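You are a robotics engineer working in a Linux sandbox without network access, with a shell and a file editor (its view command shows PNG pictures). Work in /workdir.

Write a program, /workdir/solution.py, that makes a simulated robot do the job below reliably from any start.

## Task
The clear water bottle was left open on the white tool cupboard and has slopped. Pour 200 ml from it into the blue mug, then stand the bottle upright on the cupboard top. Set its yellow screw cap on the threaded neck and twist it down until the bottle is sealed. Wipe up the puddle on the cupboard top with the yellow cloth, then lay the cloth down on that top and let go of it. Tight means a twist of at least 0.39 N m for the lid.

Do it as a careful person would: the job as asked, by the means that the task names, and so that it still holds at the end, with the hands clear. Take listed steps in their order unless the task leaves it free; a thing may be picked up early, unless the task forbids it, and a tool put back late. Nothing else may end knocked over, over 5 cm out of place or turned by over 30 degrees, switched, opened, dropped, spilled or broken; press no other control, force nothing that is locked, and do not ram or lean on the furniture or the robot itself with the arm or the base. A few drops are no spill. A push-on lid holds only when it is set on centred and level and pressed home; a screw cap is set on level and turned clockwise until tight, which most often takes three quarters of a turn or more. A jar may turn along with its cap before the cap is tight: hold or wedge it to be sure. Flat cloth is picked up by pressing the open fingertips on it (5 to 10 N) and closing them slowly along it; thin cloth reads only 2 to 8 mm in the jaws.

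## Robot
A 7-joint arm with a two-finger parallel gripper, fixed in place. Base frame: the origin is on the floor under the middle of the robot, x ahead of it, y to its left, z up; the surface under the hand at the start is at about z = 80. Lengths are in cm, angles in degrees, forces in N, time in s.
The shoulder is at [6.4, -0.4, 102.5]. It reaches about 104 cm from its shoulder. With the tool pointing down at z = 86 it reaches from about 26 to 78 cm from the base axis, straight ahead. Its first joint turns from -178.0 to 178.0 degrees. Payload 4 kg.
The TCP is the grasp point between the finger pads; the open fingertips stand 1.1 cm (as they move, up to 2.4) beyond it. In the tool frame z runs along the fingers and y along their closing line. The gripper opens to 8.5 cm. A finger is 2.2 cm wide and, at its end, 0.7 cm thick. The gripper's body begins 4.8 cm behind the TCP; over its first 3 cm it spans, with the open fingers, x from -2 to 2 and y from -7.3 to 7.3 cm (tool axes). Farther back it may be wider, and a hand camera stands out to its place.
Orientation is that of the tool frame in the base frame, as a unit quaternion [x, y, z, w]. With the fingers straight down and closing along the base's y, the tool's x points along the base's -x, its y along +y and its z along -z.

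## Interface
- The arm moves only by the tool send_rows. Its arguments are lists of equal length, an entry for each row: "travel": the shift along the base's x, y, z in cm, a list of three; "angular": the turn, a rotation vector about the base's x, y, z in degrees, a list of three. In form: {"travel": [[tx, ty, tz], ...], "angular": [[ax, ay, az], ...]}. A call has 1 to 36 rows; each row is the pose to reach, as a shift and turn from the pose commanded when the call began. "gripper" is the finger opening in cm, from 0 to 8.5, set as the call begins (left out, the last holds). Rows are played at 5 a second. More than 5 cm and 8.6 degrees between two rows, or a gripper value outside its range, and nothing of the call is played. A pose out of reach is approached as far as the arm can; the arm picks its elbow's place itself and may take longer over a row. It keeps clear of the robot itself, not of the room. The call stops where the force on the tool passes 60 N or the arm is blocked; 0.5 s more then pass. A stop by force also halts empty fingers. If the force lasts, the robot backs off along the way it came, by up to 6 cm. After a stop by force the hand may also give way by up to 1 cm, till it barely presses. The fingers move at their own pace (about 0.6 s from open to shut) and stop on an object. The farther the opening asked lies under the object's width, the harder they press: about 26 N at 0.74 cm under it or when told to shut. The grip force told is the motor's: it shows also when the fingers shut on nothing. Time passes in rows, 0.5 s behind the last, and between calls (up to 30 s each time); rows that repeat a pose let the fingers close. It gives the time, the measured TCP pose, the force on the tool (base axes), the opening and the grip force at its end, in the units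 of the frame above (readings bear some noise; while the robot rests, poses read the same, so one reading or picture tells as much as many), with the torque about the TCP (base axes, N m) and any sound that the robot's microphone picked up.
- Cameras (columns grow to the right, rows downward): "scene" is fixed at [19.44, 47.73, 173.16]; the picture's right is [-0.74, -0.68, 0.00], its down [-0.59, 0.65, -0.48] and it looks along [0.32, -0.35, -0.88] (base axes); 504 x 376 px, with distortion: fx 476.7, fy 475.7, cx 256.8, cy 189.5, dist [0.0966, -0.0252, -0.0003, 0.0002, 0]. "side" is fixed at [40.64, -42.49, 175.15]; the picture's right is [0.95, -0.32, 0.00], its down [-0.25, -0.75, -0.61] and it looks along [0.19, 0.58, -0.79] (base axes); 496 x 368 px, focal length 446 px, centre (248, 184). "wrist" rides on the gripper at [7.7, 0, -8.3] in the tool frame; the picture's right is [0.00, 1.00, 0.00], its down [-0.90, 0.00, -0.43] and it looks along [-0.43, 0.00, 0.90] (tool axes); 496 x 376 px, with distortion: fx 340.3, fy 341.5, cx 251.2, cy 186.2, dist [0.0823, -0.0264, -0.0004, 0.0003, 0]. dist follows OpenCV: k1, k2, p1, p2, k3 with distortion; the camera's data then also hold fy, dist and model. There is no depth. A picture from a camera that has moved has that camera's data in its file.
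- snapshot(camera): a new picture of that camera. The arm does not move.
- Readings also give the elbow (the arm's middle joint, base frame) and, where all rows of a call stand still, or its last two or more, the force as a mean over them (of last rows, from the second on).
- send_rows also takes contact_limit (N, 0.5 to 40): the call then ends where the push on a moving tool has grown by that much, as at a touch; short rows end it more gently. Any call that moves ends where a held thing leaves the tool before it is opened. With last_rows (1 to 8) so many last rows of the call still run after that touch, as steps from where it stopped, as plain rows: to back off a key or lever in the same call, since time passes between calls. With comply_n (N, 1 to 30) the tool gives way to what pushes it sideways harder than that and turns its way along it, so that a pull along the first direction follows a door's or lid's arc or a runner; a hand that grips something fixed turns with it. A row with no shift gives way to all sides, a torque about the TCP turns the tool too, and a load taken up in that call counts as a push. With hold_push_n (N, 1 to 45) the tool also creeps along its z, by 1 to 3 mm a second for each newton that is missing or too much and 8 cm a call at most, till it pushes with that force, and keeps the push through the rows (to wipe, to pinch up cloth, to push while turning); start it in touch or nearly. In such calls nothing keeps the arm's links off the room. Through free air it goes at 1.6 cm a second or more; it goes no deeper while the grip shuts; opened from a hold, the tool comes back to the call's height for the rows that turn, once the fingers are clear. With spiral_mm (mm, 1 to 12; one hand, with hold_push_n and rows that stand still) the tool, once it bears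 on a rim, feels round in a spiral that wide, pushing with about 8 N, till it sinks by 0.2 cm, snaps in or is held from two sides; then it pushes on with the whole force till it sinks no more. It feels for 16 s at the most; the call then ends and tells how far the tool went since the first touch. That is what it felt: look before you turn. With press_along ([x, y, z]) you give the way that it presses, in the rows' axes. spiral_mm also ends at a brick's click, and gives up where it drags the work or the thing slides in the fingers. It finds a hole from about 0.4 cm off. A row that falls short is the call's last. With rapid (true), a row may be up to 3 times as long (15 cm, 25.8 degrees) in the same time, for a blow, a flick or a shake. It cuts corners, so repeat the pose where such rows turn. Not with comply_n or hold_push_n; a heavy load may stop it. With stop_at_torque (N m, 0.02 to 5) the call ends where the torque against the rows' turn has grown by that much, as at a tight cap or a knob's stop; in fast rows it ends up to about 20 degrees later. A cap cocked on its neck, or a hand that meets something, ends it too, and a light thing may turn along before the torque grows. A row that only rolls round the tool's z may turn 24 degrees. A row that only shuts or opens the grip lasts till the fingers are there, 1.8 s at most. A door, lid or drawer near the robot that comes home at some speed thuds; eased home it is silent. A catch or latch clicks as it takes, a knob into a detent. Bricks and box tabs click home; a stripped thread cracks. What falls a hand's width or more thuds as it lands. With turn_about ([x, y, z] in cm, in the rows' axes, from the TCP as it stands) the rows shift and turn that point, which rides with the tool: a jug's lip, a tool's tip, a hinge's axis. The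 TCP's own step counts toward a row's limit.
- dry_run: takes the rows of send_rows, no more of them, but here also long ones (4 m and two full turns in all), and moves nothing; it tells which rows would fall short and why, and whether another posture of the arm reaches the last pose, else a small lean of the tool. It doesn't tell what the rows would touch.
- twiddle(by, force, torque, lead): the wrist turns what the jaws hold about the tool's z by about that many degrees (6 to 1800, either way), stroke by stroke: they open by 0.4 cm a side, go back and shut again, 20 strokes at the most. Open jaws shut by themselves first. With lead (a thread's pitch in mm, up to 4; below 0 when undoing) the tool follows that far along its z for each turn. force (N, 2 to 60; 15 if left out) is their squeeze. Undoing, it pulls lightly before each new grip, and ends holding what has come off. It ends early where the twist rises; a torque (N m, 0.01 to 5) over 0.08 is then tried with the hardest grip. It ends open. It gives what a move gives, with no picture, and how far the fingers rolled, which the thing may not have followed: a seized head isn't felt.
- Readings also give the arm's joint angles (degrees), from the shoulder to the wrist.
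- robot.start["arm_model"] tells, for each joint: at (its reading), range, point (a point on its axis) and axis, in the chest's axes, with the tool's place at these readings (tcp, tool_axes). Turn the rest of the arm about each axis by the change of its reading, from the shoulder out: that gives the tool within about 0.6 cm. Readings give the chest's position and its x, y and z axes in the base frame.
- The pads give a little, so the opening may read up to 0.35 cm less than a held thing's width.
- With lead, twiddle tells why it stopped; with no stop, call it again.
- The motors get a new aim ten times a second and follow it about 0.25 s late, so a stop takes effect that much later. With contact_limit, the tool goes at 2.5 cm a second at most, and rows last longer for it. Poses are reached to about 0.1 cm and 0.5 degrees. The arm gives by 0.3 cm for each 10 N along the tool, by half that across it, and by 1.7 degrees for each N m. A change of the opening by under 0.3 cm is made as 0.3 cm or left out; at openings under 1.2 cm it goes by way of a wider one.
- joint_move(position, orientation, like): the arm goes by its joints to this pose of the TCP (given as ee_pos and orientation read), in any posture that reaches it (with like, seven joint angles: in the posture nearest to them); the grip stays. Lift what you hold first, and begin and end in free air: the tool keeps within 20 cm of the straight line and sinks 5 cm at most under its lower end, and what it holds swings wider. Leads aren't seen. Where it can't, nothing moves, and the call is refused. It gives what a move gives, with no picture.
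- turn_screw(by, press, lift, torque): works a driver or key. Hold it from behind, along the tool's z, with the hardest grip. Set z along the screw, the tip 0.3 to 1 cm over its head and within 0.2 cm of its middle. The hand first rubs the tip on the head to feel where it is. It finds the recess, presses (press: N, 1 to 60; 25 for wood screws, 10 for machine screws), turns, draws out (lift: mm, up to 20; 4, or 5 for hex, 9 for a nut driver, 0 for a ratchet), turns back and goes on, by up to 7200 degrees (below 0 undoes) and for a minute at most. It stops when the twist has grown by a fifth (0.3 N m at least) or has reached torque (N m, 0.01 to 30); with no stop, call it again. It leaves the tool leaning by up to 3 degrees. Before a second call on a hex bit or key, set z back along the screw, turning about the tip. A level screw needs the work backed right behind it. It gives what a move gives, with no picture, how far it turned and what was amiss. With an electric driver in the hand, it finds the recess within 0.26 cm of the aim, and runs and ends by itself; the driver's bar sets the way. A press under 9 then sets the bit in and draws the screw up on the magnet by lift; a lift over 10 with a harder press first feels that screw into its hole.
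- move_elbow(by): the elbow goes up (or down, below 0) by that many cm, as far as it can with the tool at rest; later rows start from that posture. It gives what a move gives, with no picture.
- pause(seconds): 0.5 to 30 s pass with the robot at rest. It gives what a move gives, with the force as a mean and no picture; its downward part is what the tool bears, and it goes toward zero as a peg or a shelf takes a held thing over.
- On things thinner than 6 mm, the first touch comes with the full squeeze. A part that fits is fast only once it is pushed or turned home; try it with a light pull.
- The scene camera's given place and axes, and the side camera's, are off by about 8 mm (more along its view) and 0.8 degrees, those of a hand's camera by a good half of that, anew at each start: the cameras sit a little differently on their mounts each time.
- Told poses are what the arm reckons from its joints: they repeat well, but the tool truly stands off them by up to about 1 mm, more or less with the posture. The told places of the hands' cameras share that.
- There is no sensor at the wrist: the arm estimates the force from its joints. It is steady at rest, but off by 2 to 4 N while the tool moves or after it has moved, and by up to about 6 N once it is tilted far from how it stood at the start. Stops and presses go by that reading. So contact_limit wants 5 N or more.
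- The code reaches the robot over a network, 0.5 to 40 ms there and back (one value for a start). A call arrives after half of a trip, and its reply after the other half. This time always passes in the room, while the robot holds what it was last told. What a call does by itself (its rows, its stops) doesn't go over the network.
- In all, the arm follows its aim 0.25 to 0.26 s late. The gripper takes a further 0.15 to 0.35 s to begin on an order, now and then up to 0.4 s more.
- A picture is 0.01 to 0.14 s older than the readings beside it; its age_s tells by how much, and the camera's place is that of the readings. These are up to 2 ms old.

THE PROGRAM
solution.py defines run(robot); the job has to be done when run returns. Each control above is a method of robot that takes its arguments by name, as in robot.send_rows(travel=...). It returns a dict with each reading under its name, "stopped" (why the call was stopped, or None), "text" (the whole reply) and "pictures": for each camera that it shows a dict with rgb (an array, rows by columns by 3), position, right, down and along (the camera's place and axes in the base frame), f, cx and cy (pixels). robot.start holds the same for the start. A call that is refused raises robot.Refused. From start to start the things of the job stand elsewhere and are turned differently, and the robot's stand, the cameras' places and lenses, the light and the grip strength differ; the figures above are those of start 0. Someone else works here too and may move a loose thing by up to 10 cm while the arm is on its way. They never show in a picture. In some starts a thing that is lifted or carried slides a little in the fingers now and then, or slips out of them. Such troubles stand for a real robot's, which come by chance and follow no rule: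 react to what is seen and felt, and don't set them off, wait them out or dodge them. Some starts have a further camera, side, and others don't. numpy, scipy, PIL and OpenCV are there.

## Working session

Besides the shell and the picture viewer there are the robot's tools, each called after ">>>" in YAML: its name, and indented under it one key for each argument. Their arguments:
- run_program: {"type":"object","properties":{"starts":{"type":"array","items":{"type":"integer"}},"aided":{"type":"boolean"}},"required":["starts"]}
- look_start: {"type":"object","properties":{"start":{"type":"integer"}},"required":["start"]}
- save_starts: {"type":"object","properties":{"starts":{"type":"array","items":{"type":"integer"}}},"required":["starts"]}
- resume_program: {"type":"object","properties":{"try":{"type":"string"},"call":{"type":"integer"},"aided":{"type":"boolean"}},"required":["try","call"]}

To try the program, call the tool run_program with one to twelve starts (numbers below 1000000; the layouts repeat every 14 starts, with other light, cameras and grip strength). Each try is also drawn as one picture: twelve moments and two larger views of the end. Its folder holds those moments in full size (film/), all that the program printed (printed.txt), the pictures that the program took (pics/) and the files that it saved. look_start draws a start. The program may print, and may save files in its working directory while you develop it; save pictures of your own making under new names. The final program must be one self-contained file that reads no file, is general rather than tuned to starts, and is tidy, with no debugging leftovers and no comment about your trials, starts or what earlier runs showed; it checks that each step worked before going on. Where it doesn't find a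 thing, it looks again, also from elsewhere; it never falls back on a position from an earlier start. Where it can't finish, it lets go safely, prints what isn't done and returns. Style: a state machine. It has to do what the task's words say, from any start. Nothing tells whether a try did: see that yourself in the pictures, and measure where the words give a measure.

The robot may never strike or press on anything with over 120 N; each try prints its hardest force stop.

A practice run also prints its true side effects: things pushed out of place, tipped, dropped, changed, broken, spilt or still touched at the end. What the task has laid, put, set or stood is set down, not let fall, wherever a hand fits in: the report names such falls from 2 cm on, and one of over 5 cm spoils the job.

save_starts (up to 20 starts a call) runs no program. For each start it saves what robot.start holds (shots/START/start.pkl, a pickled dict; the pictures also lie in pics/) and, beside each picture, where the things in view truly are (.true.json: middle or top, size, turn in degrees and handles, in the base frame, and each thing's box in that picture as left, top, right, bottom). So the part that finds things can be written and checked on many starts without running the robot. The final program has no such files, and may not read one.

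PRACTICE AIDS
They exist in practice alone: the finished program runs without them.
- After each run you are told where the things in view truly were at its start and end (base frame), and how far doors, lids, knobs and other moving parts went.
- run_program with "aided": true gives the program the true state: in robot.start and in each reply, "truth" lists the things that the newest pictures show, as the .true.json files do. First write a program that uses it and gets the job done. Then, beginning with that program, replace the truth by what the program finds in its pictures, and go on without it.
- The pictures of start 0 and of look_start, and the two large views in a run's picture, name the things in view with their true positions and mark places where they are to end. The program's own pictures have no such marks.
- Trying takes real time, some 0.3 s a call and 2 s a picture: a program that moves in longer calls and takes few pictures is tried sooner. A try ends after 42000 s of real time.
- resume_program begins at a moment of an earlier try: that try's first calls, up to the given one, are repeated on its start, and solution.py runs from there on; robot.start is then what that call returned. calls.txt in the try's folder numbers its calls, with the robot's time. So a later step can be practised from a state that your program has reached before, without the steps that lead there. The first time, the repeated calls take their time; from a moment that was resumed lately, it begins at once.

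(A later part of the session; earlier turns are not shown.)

>>> run_program:
  starts: [6006,6010,6013,6014,6015,6016,6017,6018]
  aided: false

```text
start 6006: the program ran to its end; ended at 509 s after 269 calls; force stops 0; side effects: none; picture: runs/077_start6006/film.png
truly, at the start (base frame, cm): water bottle middle [65.1, 31.9, 90.6], turned 70.0 degrees; mug middle [52.3, 46.0, 84.7], turned -53.0 degrees; tool cupboard top top [64.8, 11.0, 80.0], turned -45.0 degrees; microfibre cloth middle [42.5, 23.0, 80.3], its own corners [[58.9, 22.7, 80.5], [43.4, 38.9, 80.3], [27.0, 23.4, 80.4], [42.4, 7.2, 80.3]], 100% lying open; top left parts cabinet drawer middle [72.5, 18.2, 103.4], slid to 0.0 (shut 0.0, open 12.5); lid middle [58.7, 10.6, 80.6], turned 135.0 degrees; middle left parts cabinet drawer middle [72.5, 18.2, 93.7], slid to 0.0 (shut 0.0, open 12.5)
truly, at the end (base frame, cm): water bottle middle [60.0, 30.7, 90.6], turned -154.0 degrees; mug middle [52.3, 46.0, 84.7], turned -53.0 degrees; tool cupboard top top [64.8, 11.0, 80.0], turned -45.0 degrees; microfibre cloth middle [39.7, 22.6, 81.7], its own corners [[44.2, 23.4, 80.3], [35.9, 24.2, 80.4], [29.2, 25.4, 80.3], [40.2, 16.1, 80.3]], 34% lying open; top left parts cabinet drawer middle [72.5, 18.2, 103.4], slid to 0.0 (shut 0.0, open 12.5); nut middle [71.7, 15.6, 91.3], turned -110.0 degrees; middle left parts cabinet drawer middle [72.5, 18.2, 93.7], slid to 0.0 (shut 0.0, open 12.5); lid middle [60.0, 30.7, 101.0], turned -22.0 degrees; top second parts cabinet drawer middle [79.4, 11.3, 103.4], slid to 0.0 (shut 0.0, open 12.5); washer middle [78.6, 8.8, 91.0], turned -110.0 degrees; middle second parts cabinet drawer middle [79.4, 11.3, 93.7], slid to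 0.0 (shut 0.0, open 12.5); nut middle [71.7, 15.6, 81.6], turned -110.0 degrees; bottom left parts cabinet drawer middle [72.5, 18.2, 84.0], slid to 0.0 (shut 0.0, open 12.5); masking tape middle [72.8, -12.0, 81.2], turned 135.0 degrees; bottom second parts cabinet drawer middle [79.4, 11.3, 84.0], slid to 0.0 (shut 0.0, open 12.5); washer middle [78.6, 8.8, 81.3], turned -110.0 degrees
truly, parts that move: top left parts cabinet drawer slides from 0 (shut) to 125 (open) mm: 0 at the start, 0 to 0 on the way, 0 at the end; middle left parts cabinet drawer slides from 0 (shut) to 125 (open) mm: 0 at the start, 0 to 0 on the way, 0 at the end; top second parts cabinet drawer slides from 0 (shut) to 125 (open) mm: 0 at the start, 0 to 0 on the way, 0 at the end; middle second parts cabinet drawer slides from 0 (shut) to 125 (open) mm: 0 at the start, 0 to 0 on the way, 0 at the end; top third parts cabinet drawer slides from 0 (shut) to 125 (open) mm: 0 at the start, 0 to 0 on the way, 0 at the end; bottom left parts cabinet drawer slides from 0 (shut) to 125 (open) mm: 0 at the start, 0 to 0 on the way, 0 at the end; middle third parts cabinet drawer slides from 0 (shut) to 125 (open) mm: 0 at the start, 0 to 0 on the way, 0 at the end; bottom second parts cabinet drawer slides from 0 (shut) to 125 (open) mm: 0 at the start, 0 to 0 on the way, 0 at the end
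The mug holds 198 ml.
The cap took a twist of 0.75 N m.
The job is done.

start 6010: the program ran to its end; ended at 425 s after 226 calls; force stops 0; side effects: none; picture: runs/077_start6010/film.png
truly, at the start (base frame, cm): water bottle middle [57.6, 32.0, 90.6], turned 70.0 degrees; mug middle [44.0, 38.8, 84.7], turned 140.0 degrees; tool cupboard top top [61.2, 7.5, 80.0], turned -45.0 degrees; microfibre cloth middle [39.0, 19.4, 80.3], its own corners [[55.3, 19.2, 80.5], [39.9, 35.4, 80.3], [23.4, 19.9, 80.4], [38.9, 3.7, 80.3]], 100% lying open; top left parts cabinet drawer middle [69.0, 14.6, 103.4], slid to 0.0 (shut 0.0, open 12.5); top second parts cabinet drawer middle [75.9, 7.8, 103.4], slid to 0.0 (shut 0.0, open 12.5); middle left parts cabinet drawer middle [69.0, 14.6, 93.7], slid to 0.0 (shut 0.0, open 12.5); nut middle [68.2, 12.1, 91.3], turned -110.0 degrees; lid middle [55.2, 7.1, 80.6], turned 135.0 degrees
truly, at the end (base frame, cm): water bottle middle [56.5, 25.7, 90.6], turned -74.0 degrees; mug middle [44.0, 38.8, 84.7], turned 140.0 degrees; tool cupboard top top [61.2, 7.5, 80.0], turned -45.0 degrees; microfibre cloth middle [36.0, 19.1, 81.8], its own corners [[42.0, 20.0, 80.3], [35.3, 22.3, 80.6], [26.4, 21.7, 80.3], [36.1, 12.2, 80.5]], 31% lying open; top left parts cabinet drawer middle [69.0, 14.6, 103.4], slid to 0.0 (shut 0.0, open 12.5); lid middle [56.5, 25.7, 101.0], turned 21.0 degrees; nut middle [68.2, 12.1, 91.3], turned -110.0 degrees; middle left parts cabinet drawer middle [69.0, 14.6, 93.7], slid to 0.0 (shut 0.0, open 12.5); top second parts cabinet drawer middle [75.9, 7.8, 103.4], slid to 0.0 (shut 0.0, open 12.5); washer middle [75.0, 5.2, 91.0], turned -110.0 degrees; middle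 second parts cabinet drawer middle [75.9, 7.8, 93.7], slid to 0.0 (shut 0.0, open 12.5); nut middle [68.2, 12.1, 81.6], turned -110.0 degrees; bottom left parts cabinet drawer middle [69.0, 14.6, 84.0], slid to 0.0 (shut 0.0, open 12.5); bottom second parts cabinet drawer middle [75.9, 7.8, 84.0], slid to 0.0 (shut 0.0, open 12.5); washer middle [75.0, 5.2, 81.3], turned -110.0 degrees; masking tape middle [69.3, -15.6, 81.2], turned 135.0 degrees
truly, parts that move: top left parts cabinet drawer slides from 0 (shut) to 125 (open) mm: 0 at the start, 0 to 0 on the way, 0 at the end; top second parts cabinet drawer slides from 0 (shut) to 125 (open) mm: 0 at the start, 0 to 0 on the way, 0 at the end; middle left parts cabinet drawer slides from 0 (shut) to 125 (open) mm: 0 at the start, 0 to 0 on the way, 0 at the end; middle second parts cabinet drawer slides from 0 (shut) to 125 (open) mm: 0 at the start, 0 to 0 on the way, 0 at the end; top third parts cabinet drawer slides from 0 (shut) to 125 (open) mm: 0 at the start, 0 to 0 on the way, 0 at the end; bottom left parts cabinet drawer slides from 0 (shut) to 125 (open) mm: 0 at the start, 0 to 0 on the way, 0 at the end; middle third parts cabinet drawer slides from 0 (shut) to 125 (open) mm: 0 at the start, 0 to 0 on the way, 0 at the end; bottom second parts cabinet drawer slides from 0 (shut) to 125 (open) mm: 0 at the start, 0 to 0 on the way, 0 at the end
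The mug holds 200 ml.
The cap took a twist of 0.80 N m.
The job is done.

start 6013: the program ran to its end; ended at 430 s after 231 calls; force stops 0; side effects: none; picture: runs/077_start6013/film.png
truly, at the start (base frame, cm): water bottle middle [63.5, 32.7, 90.6], turned -74.0 degrees; mug middle [47.7, 44.2, 84.7], turned 158.0 degrees; tool cupboard top top [61.2, 14.6, 80.0], turned -45.0 degrees; microfibre cloth middle [39.0, 26.5, 80.3], its own corners [[55.3, 26.3, 80.5], [39.9, 42.5, 80.3], [23.4, 26.9, 80.4], [38.9, 10.7, 80.3]], 100% lying open; top left parts cabinet drawer middle [69.0, 21.7, 103.4], slid to 0.0 (shut 0.0, open 12.5)
truly, at the end (base frame, cm): water bottle middle [59.8, 32.8, 90.6], turned 158.0 degrees; mug middle [47.7, 44.2, 84.7], turned 158.0 degrees; tool cupboard top top [61.2, 14.6, 80.0], turned -45.0 degrees; microfibre cloth middle [39.8, 25.2, 81.7], its own corners [[42.0, 25.9, 80.3], [39.9, 34.3, 80.3], [37.5, 31.4, 80.7], [37.3, 23.0, 80.2]], 32% lying open; top left parts cabinet drawer middle [69.0, 21.7, 103.4], slid to 0.0 (shut 0.0, open 12.5); middle left parts cabinet drawer middle [69.0, 21.7, 93.7], slid to 0.0 (shut 0.0, open 12.5); lid middle [59.8, 32.8, 101.0], turned 17.0 degrees; top second parts cabinet drawer middle [75.9, 14.8, 103.4], slid to 0.0 (shut 0.0, open 12.5); middle second parts cabinet drawer middle [75.9, 14.8, 93.7], slid to 0.0 (shut 0.0, open 12.5); nut middle [68.2, 19.2, 81.6], turned -110.0 degrees; bottom left parts cabinet drawer middle [69.0, 21.7, 84.0], slid to 0.0 (shut 0.0, open 12.5); masking tape middle [69.3, -8.5, 81.2], turned 135.0 degrees; bottom second parts cabinet drawer middle [75.9, 14.8, 84.0], slid to 0.0 (shut 0.0, open 12.5); washer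 middle [75.0, 12.3, 81.3], turned -110.0 degrees; top third parts cabinet drawer middle [82.7, 8.0, 103.4], slid to 0.0 (shut 0.0, open 12.5); middle third parts cabinet drawer middle [82.7, 8.0, 93.7], slid to 0.0 (shut 0.0, open 12.5)
truly, parts that move: top left parts cabinet drawer slides from 0 (shut) to 125 (open) mm: 0 at the start, 0 to 0 on the way, 0 at the end; top second parts cabinet drawer slides from 0 (shut) to 125 (open) mm: 0 at the start, 0 to 0 on the way, 0 at the end; middle left parts cabinet drawer slides from 0 (shut) to 125 (open) mm: 0 at the start, 0 to 0 on the way, 0 at the end; middle second parts cabinet drawer slides from 0 (shut) to 125 (open) mm: 0 at the start, 0 to 0 on the way, 0 at the end; top third parts cabinet drawer slides from 0 (shut) to 125 (open) mm: 0 at the start, 0 to 0 on the way, 0 at the end; middle third parts cabinet drawer slides from 0 (shut) to 125 (open) mm: 0 at the start, 0 to 0 on the way, 0 at the end; bottom left parts cabinet drawer slides from 0 (shut) to 125 (open) mm: 0 at the start, 0 to 0 on the way, 0 at the end; bottom second parts cabinet drawer slides from 0 (shut) to 125 (open) mm: 0 at the start, 0 to 0 on the way, 0 at the end
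The mug holds 204 ml.
The cap took a twist of 0.73 N m.
The job is done.

start 6014: the program ran to its end; ended at 438 s after 250 calls; force stops 0; side effects: none; picture: runs/077_start6014/film.png
truly, at the start (base frame, cm): water bottle middle [53.9, 62.9, 90.6], turned 49.0 degrees; mug middle [29.5, 62.6, 84.7], turned 140.0 degrees; tool cupboard top top [63.0, 48.6, 80.0], turned 0.0 degrees; microfibre cloth middle [38.8, 41.3, 80.3], its own corners [[50.6, 52.7, 80.5], [28.2, 53.2, 80.3], [27.5, 30.6, 80.4], [49.9, 30.1, 80.3]], 100% lying open
truly, at the end (base frame, cm): water bottle middle [48.3, 60.2, 90.6], turned -138.0 degrees; mug middle [29.5, 62.6, 84.7], turned 140.0 degrees; tool cupboard top top [63.0, 48.6, 80.0], turned 0.0 degrees; microfibre cloth middle [37.5, 38.4, 81.8], its own corners [[43.2, 42.8, 80.4], [35.5, 41.7, 80.3], [30.0, 37.5, 80.3], [40.7, 31.9, 80.3]], 33% lying open; masking tape middle [85.0, 38.0, 81.2], turned 180.0 degrees; top left parts cabinet drawer middle [63.5, 59.1, 103.4], slid to 0.0 (shut 0.0, open 12.5); middle left parts cabinet drawer middle [63.5, 59.1, 93.7], slid to 0.0 (shut 0.0, open 12.5); top second parts cabinet drawer middle [73.2, 59.1, 103.4], slid to 0.0 (shut 0.0, open 12.5); middle second parts cabinet drawer middle [73.2, 59.1, 93.7], slid to 0.0 (shut 0.0, open 12.5); nut middle [64.7, 56.7, 81.6], turned -65.0 degrees; lid middle [48.3, 60.2, 101.0], turned 121.0 degrees; bottom left parts cabinet drawer middle [63.5, 59.1, 84.0], slid to 0.0 (shut 0.0, open 12.5); top third parts cabinet drawer middle [82.9, 59.1, 103.4], slid to 0.0 (shut 0.0, open 12.5); washer middle [74.4, 56.7, 81.3], turned -65.0 degrees; bottom second parts cabinet drawer middle [73.2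, 59.1, 84.0], slid to 0.0 (shut 0.0, open 12.5); middle third parts cabinet drawer middle [82.9, 59.1, 93.7], slid to 0.0 (shut 0.0, open 12.5)
truly, parts that move: top left parts cabinet drawer slides from 0 (shut) to 125 (open) mm: 0 at the start, 0 to 0 on the way, 0 at the end; middle left parts cabinet drawer slides from 0 (shut) to 125 (open) mm: 0 at the start, 0 to 0 on the way, 0 at the end; top second parts cabinet drawer slides from 0 (shut) to 125 (open) mm: 0 at the start, 0 to 0 on the way, 0 at the end; middle second parts cabinet drawer slides from 0 (shut) to 125 (open) mm: 0 at the start, 0 to 0 on the way, 0 at the end; bottom left parts cabinet drawer slides from 0 (shut) to 125 (open) mm: 0 at the start, 0 to 0 on the way, 0 at the end; top third parts cabinet drawer slides from 0 (shut) to 125 (open) mm: 0 at the start, 0 to 0 on the way, 0 at the end; bottom second parts cabinet drawer slides from 0 (shut) to 125 (open) mm: 0 at the start, 0 to 0 on the way, 0 at the end; middle third parts cabinet drawer slides from 0 (shut) to 125 (open) mm: 0 at the start, 0 to 0 on the way, 0 at the end
The mug holds 202 ml.
The cap took a twist of 0.68 N m.
The job is done.

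start 6015: the program ran to its end; ended at 446 s after 253 calls; force stops 0; side effects: none; picture: runs/077_start6015/film.png
truly, at the start (base frame, cm): water bottle middle [68.8, 23.1, 90.6], turned 165.0 degrees; mug middle [55.4, 35.4, 84.7], turned 131.0 degrees; tool cupboard top top [68.3, 7.5, 80.0], turned -45.0 degrees; microfibre cloth middle [46.0, 19.4, 80.3], its own corners [[62.4, 19.2, 80.5], [46.9, 35.4, 80.3], [30.5, 19.9, 80.4], [46.0, 3.7, 80.3]], 100% lying open
truly, at the end (base frame, cm): water bottle middle [60.4, 25.6, 90.6], turned 25.0 degrees; mug middle [55.4, 35.4, 84.7], turned 131.0 degrees; tool cupboard top top [68.3, 7.5, 80.0], turned -45.0 degrees; microfibre cloth middle [43.5, 18.7, 81.8], its own corners [[48.2, 20.4, 80.3], [42.0, 23.5, 80.2], [34.5, 23.9, 80.3], [42.1, 11.6, 80.3]], 32% lying open; lid middle [60.4, 25.6, 101.0], turned 157.0 degrees; top left parts cabinet drawer middle [76.1, 14.6, 103.4], slid to 0.0 (shut 0.0, open 12.5); middle left parts cabinet drawer middle [76.1, 14.6, 93.7], slid to 0.0 (shut 0.0, open 12.5); top second parts cabinet drawer middle [82.9, 7.8, 103.4], slid to 0.0 (shut 0.0, open 12.5); middle second parts cabinet drawer middle [82.9, 7.8, 93.7], slid to 0.0 (shut 0.0, open 12.5); nut middle [75.2, 12.1, 81.6], turned -110.0 degrees; bottom left parts cabinet drawer middle [76.1, 14.6, 84.0], slid to 0.0 (shut 0.0, open 12.5); masking tape middle [76.4, -15.6, 81.2], turned 135.0 degrees; bottom second parts cabinet drawer middle [82.9, 7.8, 84.0], slid to 0.0 (shut 0.0, open 12.5); washer middle [82.1, 5.2, 81.3], turned -110.0 degrees; top third parts cabinet drawer middle [89.8, 0.9, 103.4], slid to 0.0 (shut 0.0, open 12.5); middle third parts cabinet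 drawer middle [89.8, 0.9, 93.7], slid to 0.0 (shut 0.0, open 12.5)
truly, parts that move: top left parts cabinet drawer slides from 0 (shut) to 125 (open) mm: 0 at the start, 0 to 0 on the way, 0 at the end; middle left parts cabinet drawer slides from 0 (shut) to 125 (open) mm: 0 at the start, 0 to 0 on the way, 0 at the end; top second parts cabinet drawer slides from 0 (shut) to 125 (open) mm: 0 at the start, 0 to 0 on the way, 0 at the end; middle second parts cabinet drawer slides from 0 (shut) to 125 (open) mm: 0 at the start, 0 to 0 on the way, 0 at the end; bottom left parts cabinet drawer slides from 0 (shut) to 125 (open) mm: 0 at the start, 0 to 0 on the way, 0 at the end; top third parts cabinet drawer slides from 0 (shut) to 125 (open) mm: 0 at the start, 0 to 0 on the way, 0 at the end; bottom second parts cabinet drawer slides from 0 (shut) to 125 (open) mm: 0 at the start, 0 to 0 on the way, 0 at the end; middle third parts cabinet drawer slides from 0 (shut) to 125 (open) mm: 0 at the start, 0 to 0 on the way, 0 at the end
The mug holds 195 ml.
The cap took a twist of 0.64 N m.
The job is done.

start 6016: the program ran to its end; ended at 535 s after 295 calls; force stops 0; side effects: none; picture: runs/077_start6016/film.png
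truly, at the start (base frame, cm): water bottle middle [61.9, 24.9, 90.6], turned 119.0 degrees; mug middle [49.4, 40.4, 84.7], turned -30.0 degrees; tool cupboard top top [61.2, 7.5, 80.0], turned -45.0 degrees; microfibre cloth middle [39.0, 19.4, 80.3], its own corners [[55.3, 19.2, 80.5], [39.9, 35.4, 80.3], [23.4, 19.9, 80.4], [38.9, 3.7, 80.3]], 100% lying open; top left parts cabinet drawer middle [69.0, 14.6, 103.4], slid to 0.0 (shut 0.0, open 12.5)
truly, at the end (base frame, cm): water bottle middle [56.2, 25.5, 90.6], turned -144.0 degrees; mug middle [49.4, 40.4, 84.7], turned -30.0 degrees; tool cupboard top top [61.2, 7.5, 80.0], turned -45.0 degrees; microfibre cloth middle [38.6, 19.2, 81.9], its own corners [[40.7, 18.6, 80.3], [34.6, 22.8, 80.3], [28.8, 22.0, 80.3], [39.3, 13.8, 80.4]], 32% lying open; lid middle [56.2, 25.5, 101.0], turned 78.0 degrees; top left parts cabinet drawer middle [69.0, 14.6, 103.4], slid to 0.0 (shut 0.0, open 12.5); nut middle [68.2, 12.1, 91.3], turned -110.0 degrees; middle left parts cabinet drawer middle [69.0, 14.6, 93.7], slid to 0.0 (shut 0.0, open 12.5); top second parts cabinet drawer middle [75.9, 7.8, 103.4], slid to 0.0 (shut 0.0, open 12.5); washer middle [75.0, 5.2, 91.0], turned -110.0 degrees; middle second parts cabinet drawer middle [75.9, 7.8, 93.7], slid to 0.0 (shut 0.0, open 12.5); bottom left parts cabinet drawer middle [69.0, 14.6, 84.0], slid to 0.0 (shut 0.0, open 12.5); nut middle [68.2, 12.1, 81.6], turned -110.0 degrees; bottom second parts cabinet drawer middle [75.9, 7.8, 84.0], slid to 0.0 (shut 0.0, open 12.5); washer middle [75.0, 5.2, 81.3], turned -110.0 degrees; masking tape middle [69.3, -15.6, 81.2], turned 135.0 degrees
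truly, parts that move: top left parts cabinet drawer slides from 0 (shut) to 125 (open) mm: 0 at the start, 0 to 0 on the way, 0 at the end; top second parts cabinet drawer slides from 0 (shut) to 125 (open) mm: 0 at the start, 0 to 0 on the way, 0 at the end; middle left parts cabinet drawer slides from 0 (shut) to 125 (open) mm: 0 at the start, 0 to 0 on the way, 0 at the end; middle second parts cabinet drawer slides from 0 (shut) to 125 (open) mm: 0 at the start, 0 to 0 on the way, 0 at the end; top third parts cabinet drawer slides from 0 (shut) to 125 (open) mm: 0 at the start, 0 to 0 on the way, 0 at the end; bottom left parts cabinet drawer slides from 0 (shut) to 125 (open) mm: 0 at the start, 0 to 0 on the way, 0 at the end; middle third parts cabinet drawer slides from 0 (shut) to 125 (open) mm: 0 at the start, 0 to 0 on the way, 0 at the end; bottom second parts cabinet drawer slides from 0 (shut) to 125 (open) mm: 0 at the start, 0 to 0 on the way, 0 at the end
The mug holds 207 ml.
The cap took a twist of 0.51 N m.
The job is done.

start 6017: the program ran to its end; ended at 504 s after 268 calls; force stops 0; side effects: none; picture: runs/077_start6017/film.png
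truly, at the start (base frame, cm): water bottle middle [58.9, 29.6, 90.6], turned 167.0 degrees; mug middle [45.4, 40.3, 84.7], turned -76.0 degrees; tool cupboard top top [61.2, 7.5, 80.0], turned -45.0 degrees; microfibre cloth middle [39.0, 19.4, 80.3], its own corners [[55.3, 19.2, 80.5], [39.9, 35.4, 80.3], [23.4, 19.9, 80.4], [38.9, 3.7, 80.3]], 100% lying open; top left parts cabinet drawer middle [69.0, 14.6, 103.4], slid to 0.0 (shut 0.0, open 12.5)
truly, at the end (base frame, cm): water bottle middle [53.2, 27.8, 90.6], turned -3.0 degrees; mug middle [45.4, 40.3, 84.7], turned -76.0 degrees; tool cupboard top top [61.2, 7.5, 80.0], turned -45.0 degrees; microfibre cloth middle [36.0, 18.8, 81.7], its own corners [[43.3, 18.4, 80.4], [34.0, 22.5, 80.3], [26.0, 21.3, 80.3], [34.8, 12.3, 80.3]], 32% lying open; top left parts cabinet drawer middle [69.0, 14.6, 103.4], slid to 0.0 (shut 0.0, open 12.5); middle left parts cabinet drawer middle [69.0, 14.6, 93.7], slid to 0.0 (shut 0.0, open 12.5); lid middle [53.2, 27.8, 101.0], turned 11.0 degrees; top second parts cabinet drawer middle [75.9, 7.8, 103.4], slid to 0.0 (shut 0.0, open 12.5); washer middle [75.0, 5.2, 91.0], turned -110.0 degrees; middle second parts cabinet drawer middle [75.9, 7.8, 93.7], slid to 0.0 (shut 0.0, open 12.5); bottom left parts cabinet drawer middle [69.0, 14.6, 84.0], slid to 0.0 (shut 0.0, open 12.5); nut middle [68.2, 12.1, 81.6], turned -110.0 degrees; bottom second parts cabinet drawer middle [75.9, 7.8, 84.0], slid to 0.0 (shut 0.0, open 12.5); washer middle [75.0, 5.2, 81.3], turned -110.0 degrees; masking tape middle [69.3, -15.6, 81.2], turned 135.0 degrees; top third parts cabinet drawer middle [82.7, 0.9, 103.4], slid to 0.0 (shut 0.0, open 12.5)
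truly, parts that move: top left parts cabinet drawer slides from 0 (shut) to 125 (open) mm: 0 at the start, 0 to 0 on the way, 0 at the end; middle left parts cabinet drawer slides from 0 (shut) to 125 (open) mm: 0 at the start, 0 to 0 on the way, 0 at the end; top second parts cabinet drawer slides from 0 (shut) to 125 (open) mm: 0 at the start, 0 to 0 on the way, 0 at the end; middle second parts cabinet drawer slides from 0 (shut) to 125 (open) mm: 0 at the start, 0 to 0 on the way, 0 at the end; bottom left parts cabinet drawer slides from 0 (shut) to 125 (open) mm: 0 at the start, 0 to 0 on the way, 0 at the end; top third parts cabinet drawer slides from 0 (shut) to 125 (open) mm: 0 at the start, 0 to 0 on the way, 0 at the end; bottom second parts cabinet drawer slides from 0 (shut) to 125 (open) mm: 0 at the start, 0 to 0 on the way, 0 at the end; middle third parts cabinet drawer slides from 0 (shut) to 125 (open) mm: 0 at the start, 0 to 0 on the way, 0 at the end
The mug holds 195 ml.
The cap took a twist of 0.46 N m.
The job is done.

start 6018: the program ran to its end; ended at 411 s after 226 calls; force stops 0; side effects: none; picture: runs/077_start6018/film.png
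truly, at the start (base frame, cm): water bottle middle [66.9, 33.7, 90.6], turned -79.0 degrees; mug middle [51.1, 48.4, 84.7], turned 36.0 degrees; tool cupboard top top [68.3, 14.6, 80.0], turned -45.0 degrees; microfibre cloth middle [46.0, 26.5, 80.3], its own corners [[62.4, 26.3, 80.5], [46.9, 42.5, 80.3], [30.5, 26.9, 80.4], [46.0, 10.7, 80.3]], 100% lying open; top left parts cabinet drawer middle [76.1, 21.7, 103.4], slid to 0.0 (shut 0.0, open 12.5); lid middle [62.2, 14.1, 80.6], turned 135.0 degrees; middle left parts cabinet drawer middle [76.1, 21.7, 93.7], slid to 0.0 (shut 0.0, open 12.5)
truly, at the end (base frame, cm): water bottle middle [66.0, 32.8, 90.6], turned -161.0 degrees; mug middle [51.1, 48.4, 84.7], turned 36.0 degrees; tool cupboard top top [68.3, 14.6, 80.0], turned -45.0 degrees; microfibre cloth middle [43.0, 26.1, 81.7], its own corners [[50.5, 26.5, 80.6], [42.1, 29.4, 80.7], [33.4, 30.1, 80.3], [41.0, 19.2, 80.3]], 32% lying open; top left parts cabinet drawer middle [76.1, 21.7, 103.4], slid to 0.0 (shut 0.0, open 12.5); middle left parts cabinet drawer middle [76.1, 21.7, 93.7], slid to 0.0 (shut 0.0, open 12.5); lid middle [66.0, 32.8, 101.0], turned 175.0 degrees; top second parts cabinet drawer middle [82.9, 14.8, 103.4], slid to 0.0 (shut 0.0, open 12.5); middle second parts cabinet drawer middle [82.9, 14.8, 93.7], slid to 0.0 (shut 0.0, open 12.5); nut middle [75.2, 19.2, 81.6], turned -110.0 degrees; bottom left parts cabinet drawer middle [76.1, 21.7, 84.0], slid to 0.0 (shut 0.0, open 12.5); masking tape middle [76.4, -8.5, 81.2], turned 135.0 degrees; bottom second parts cabinet drawer middle [82.9, 14.8, 84.0], slid to 0.0 (shut 0.0, open 12.5); washer middle [82.1, 12.3, 81.3], turned -110.0 degrees; top third parts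 cabinet drawer middle [89.8, 8.0, 103.4], slid to 0.0 (shut 0.0, open 12.5); middle third parts cabinet drawer middle [89.8, 8.0, 93.7], slid to 0.0 (shut 0.0, open 12.5)
truly, parts that move: top left parts cabinet drawer slides from 0 (shut) to 125 (open) mm: 0 at the start, 0 to 0 on the way, 0 at the end; middle left parts cabinet drawer slides from 0 (shut) to 125 (open) mm: 0 at the start, 0 to 0 on the way, 0 at the end; top second parts cabinet drawer slides from 0 (shut) to 125 (open) mm: 0 at the start, 0 to 0 on the way, 0 at the end; middle second parts cabinet drawer slides from 0 (shut) to 125 (open) mm: 0 at the start, 0 to 0 on the way, 0 at the end; bottom left parts cabinet drawer slides from 0 (shut) to 125 (open) mm: 0 at the start, 0 to 0 on the way, 0 at the end; top third parts cabinet drawer slides from 0 (shut) to 125 (open) mm: 0 at the start, 0 to 0 on the way, 0 at the end; bottom second parts cabinet drawer slides from 0 (shut) to 125 (open) mm: 0 at the start, 0 to 0 on the way, 0 at the end; middle third parts cabinet drawer slides from 0 (shut) to 125 (open) mm: 0 at the start, 0 to 0 on the way, 0 at the end
The mug holds 197 ml.
The cap took a twist of 0.53 N m.
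The job is done.
```

```bash
cd /workdir && cmp solution.py solution_077.py && cat > dev/ends.py <<'EOF'
import sys,glob,cv2,numpy as np
ims=[]
for f in sorted(glob.glob(f'/workdir/runs/{sys.argv[1]}_*/film.png')):
    im=cv2.imread(f)[600:]; im=cv2.resize(np.hstack([im[:,50:590],im[:,694:1226]]),None,fx=0.85,fy=0.85,interpolation=cv2.INTER_AREA)
    cv2.putText(im,f.split('/')[-2],(4,18),0,0.6,(0,0,255),2); ims.append(im)
if len(ims)%2: ims.append(ims[0]*0)
cv2.imwrite('/workdir/view/ends.png',np.vstack([np.hstack(ims[i:i+2]) for i in range(0,len(ims),2)]))
EOF
python3 dev/ends.py 077
```

```text
(no output)
```

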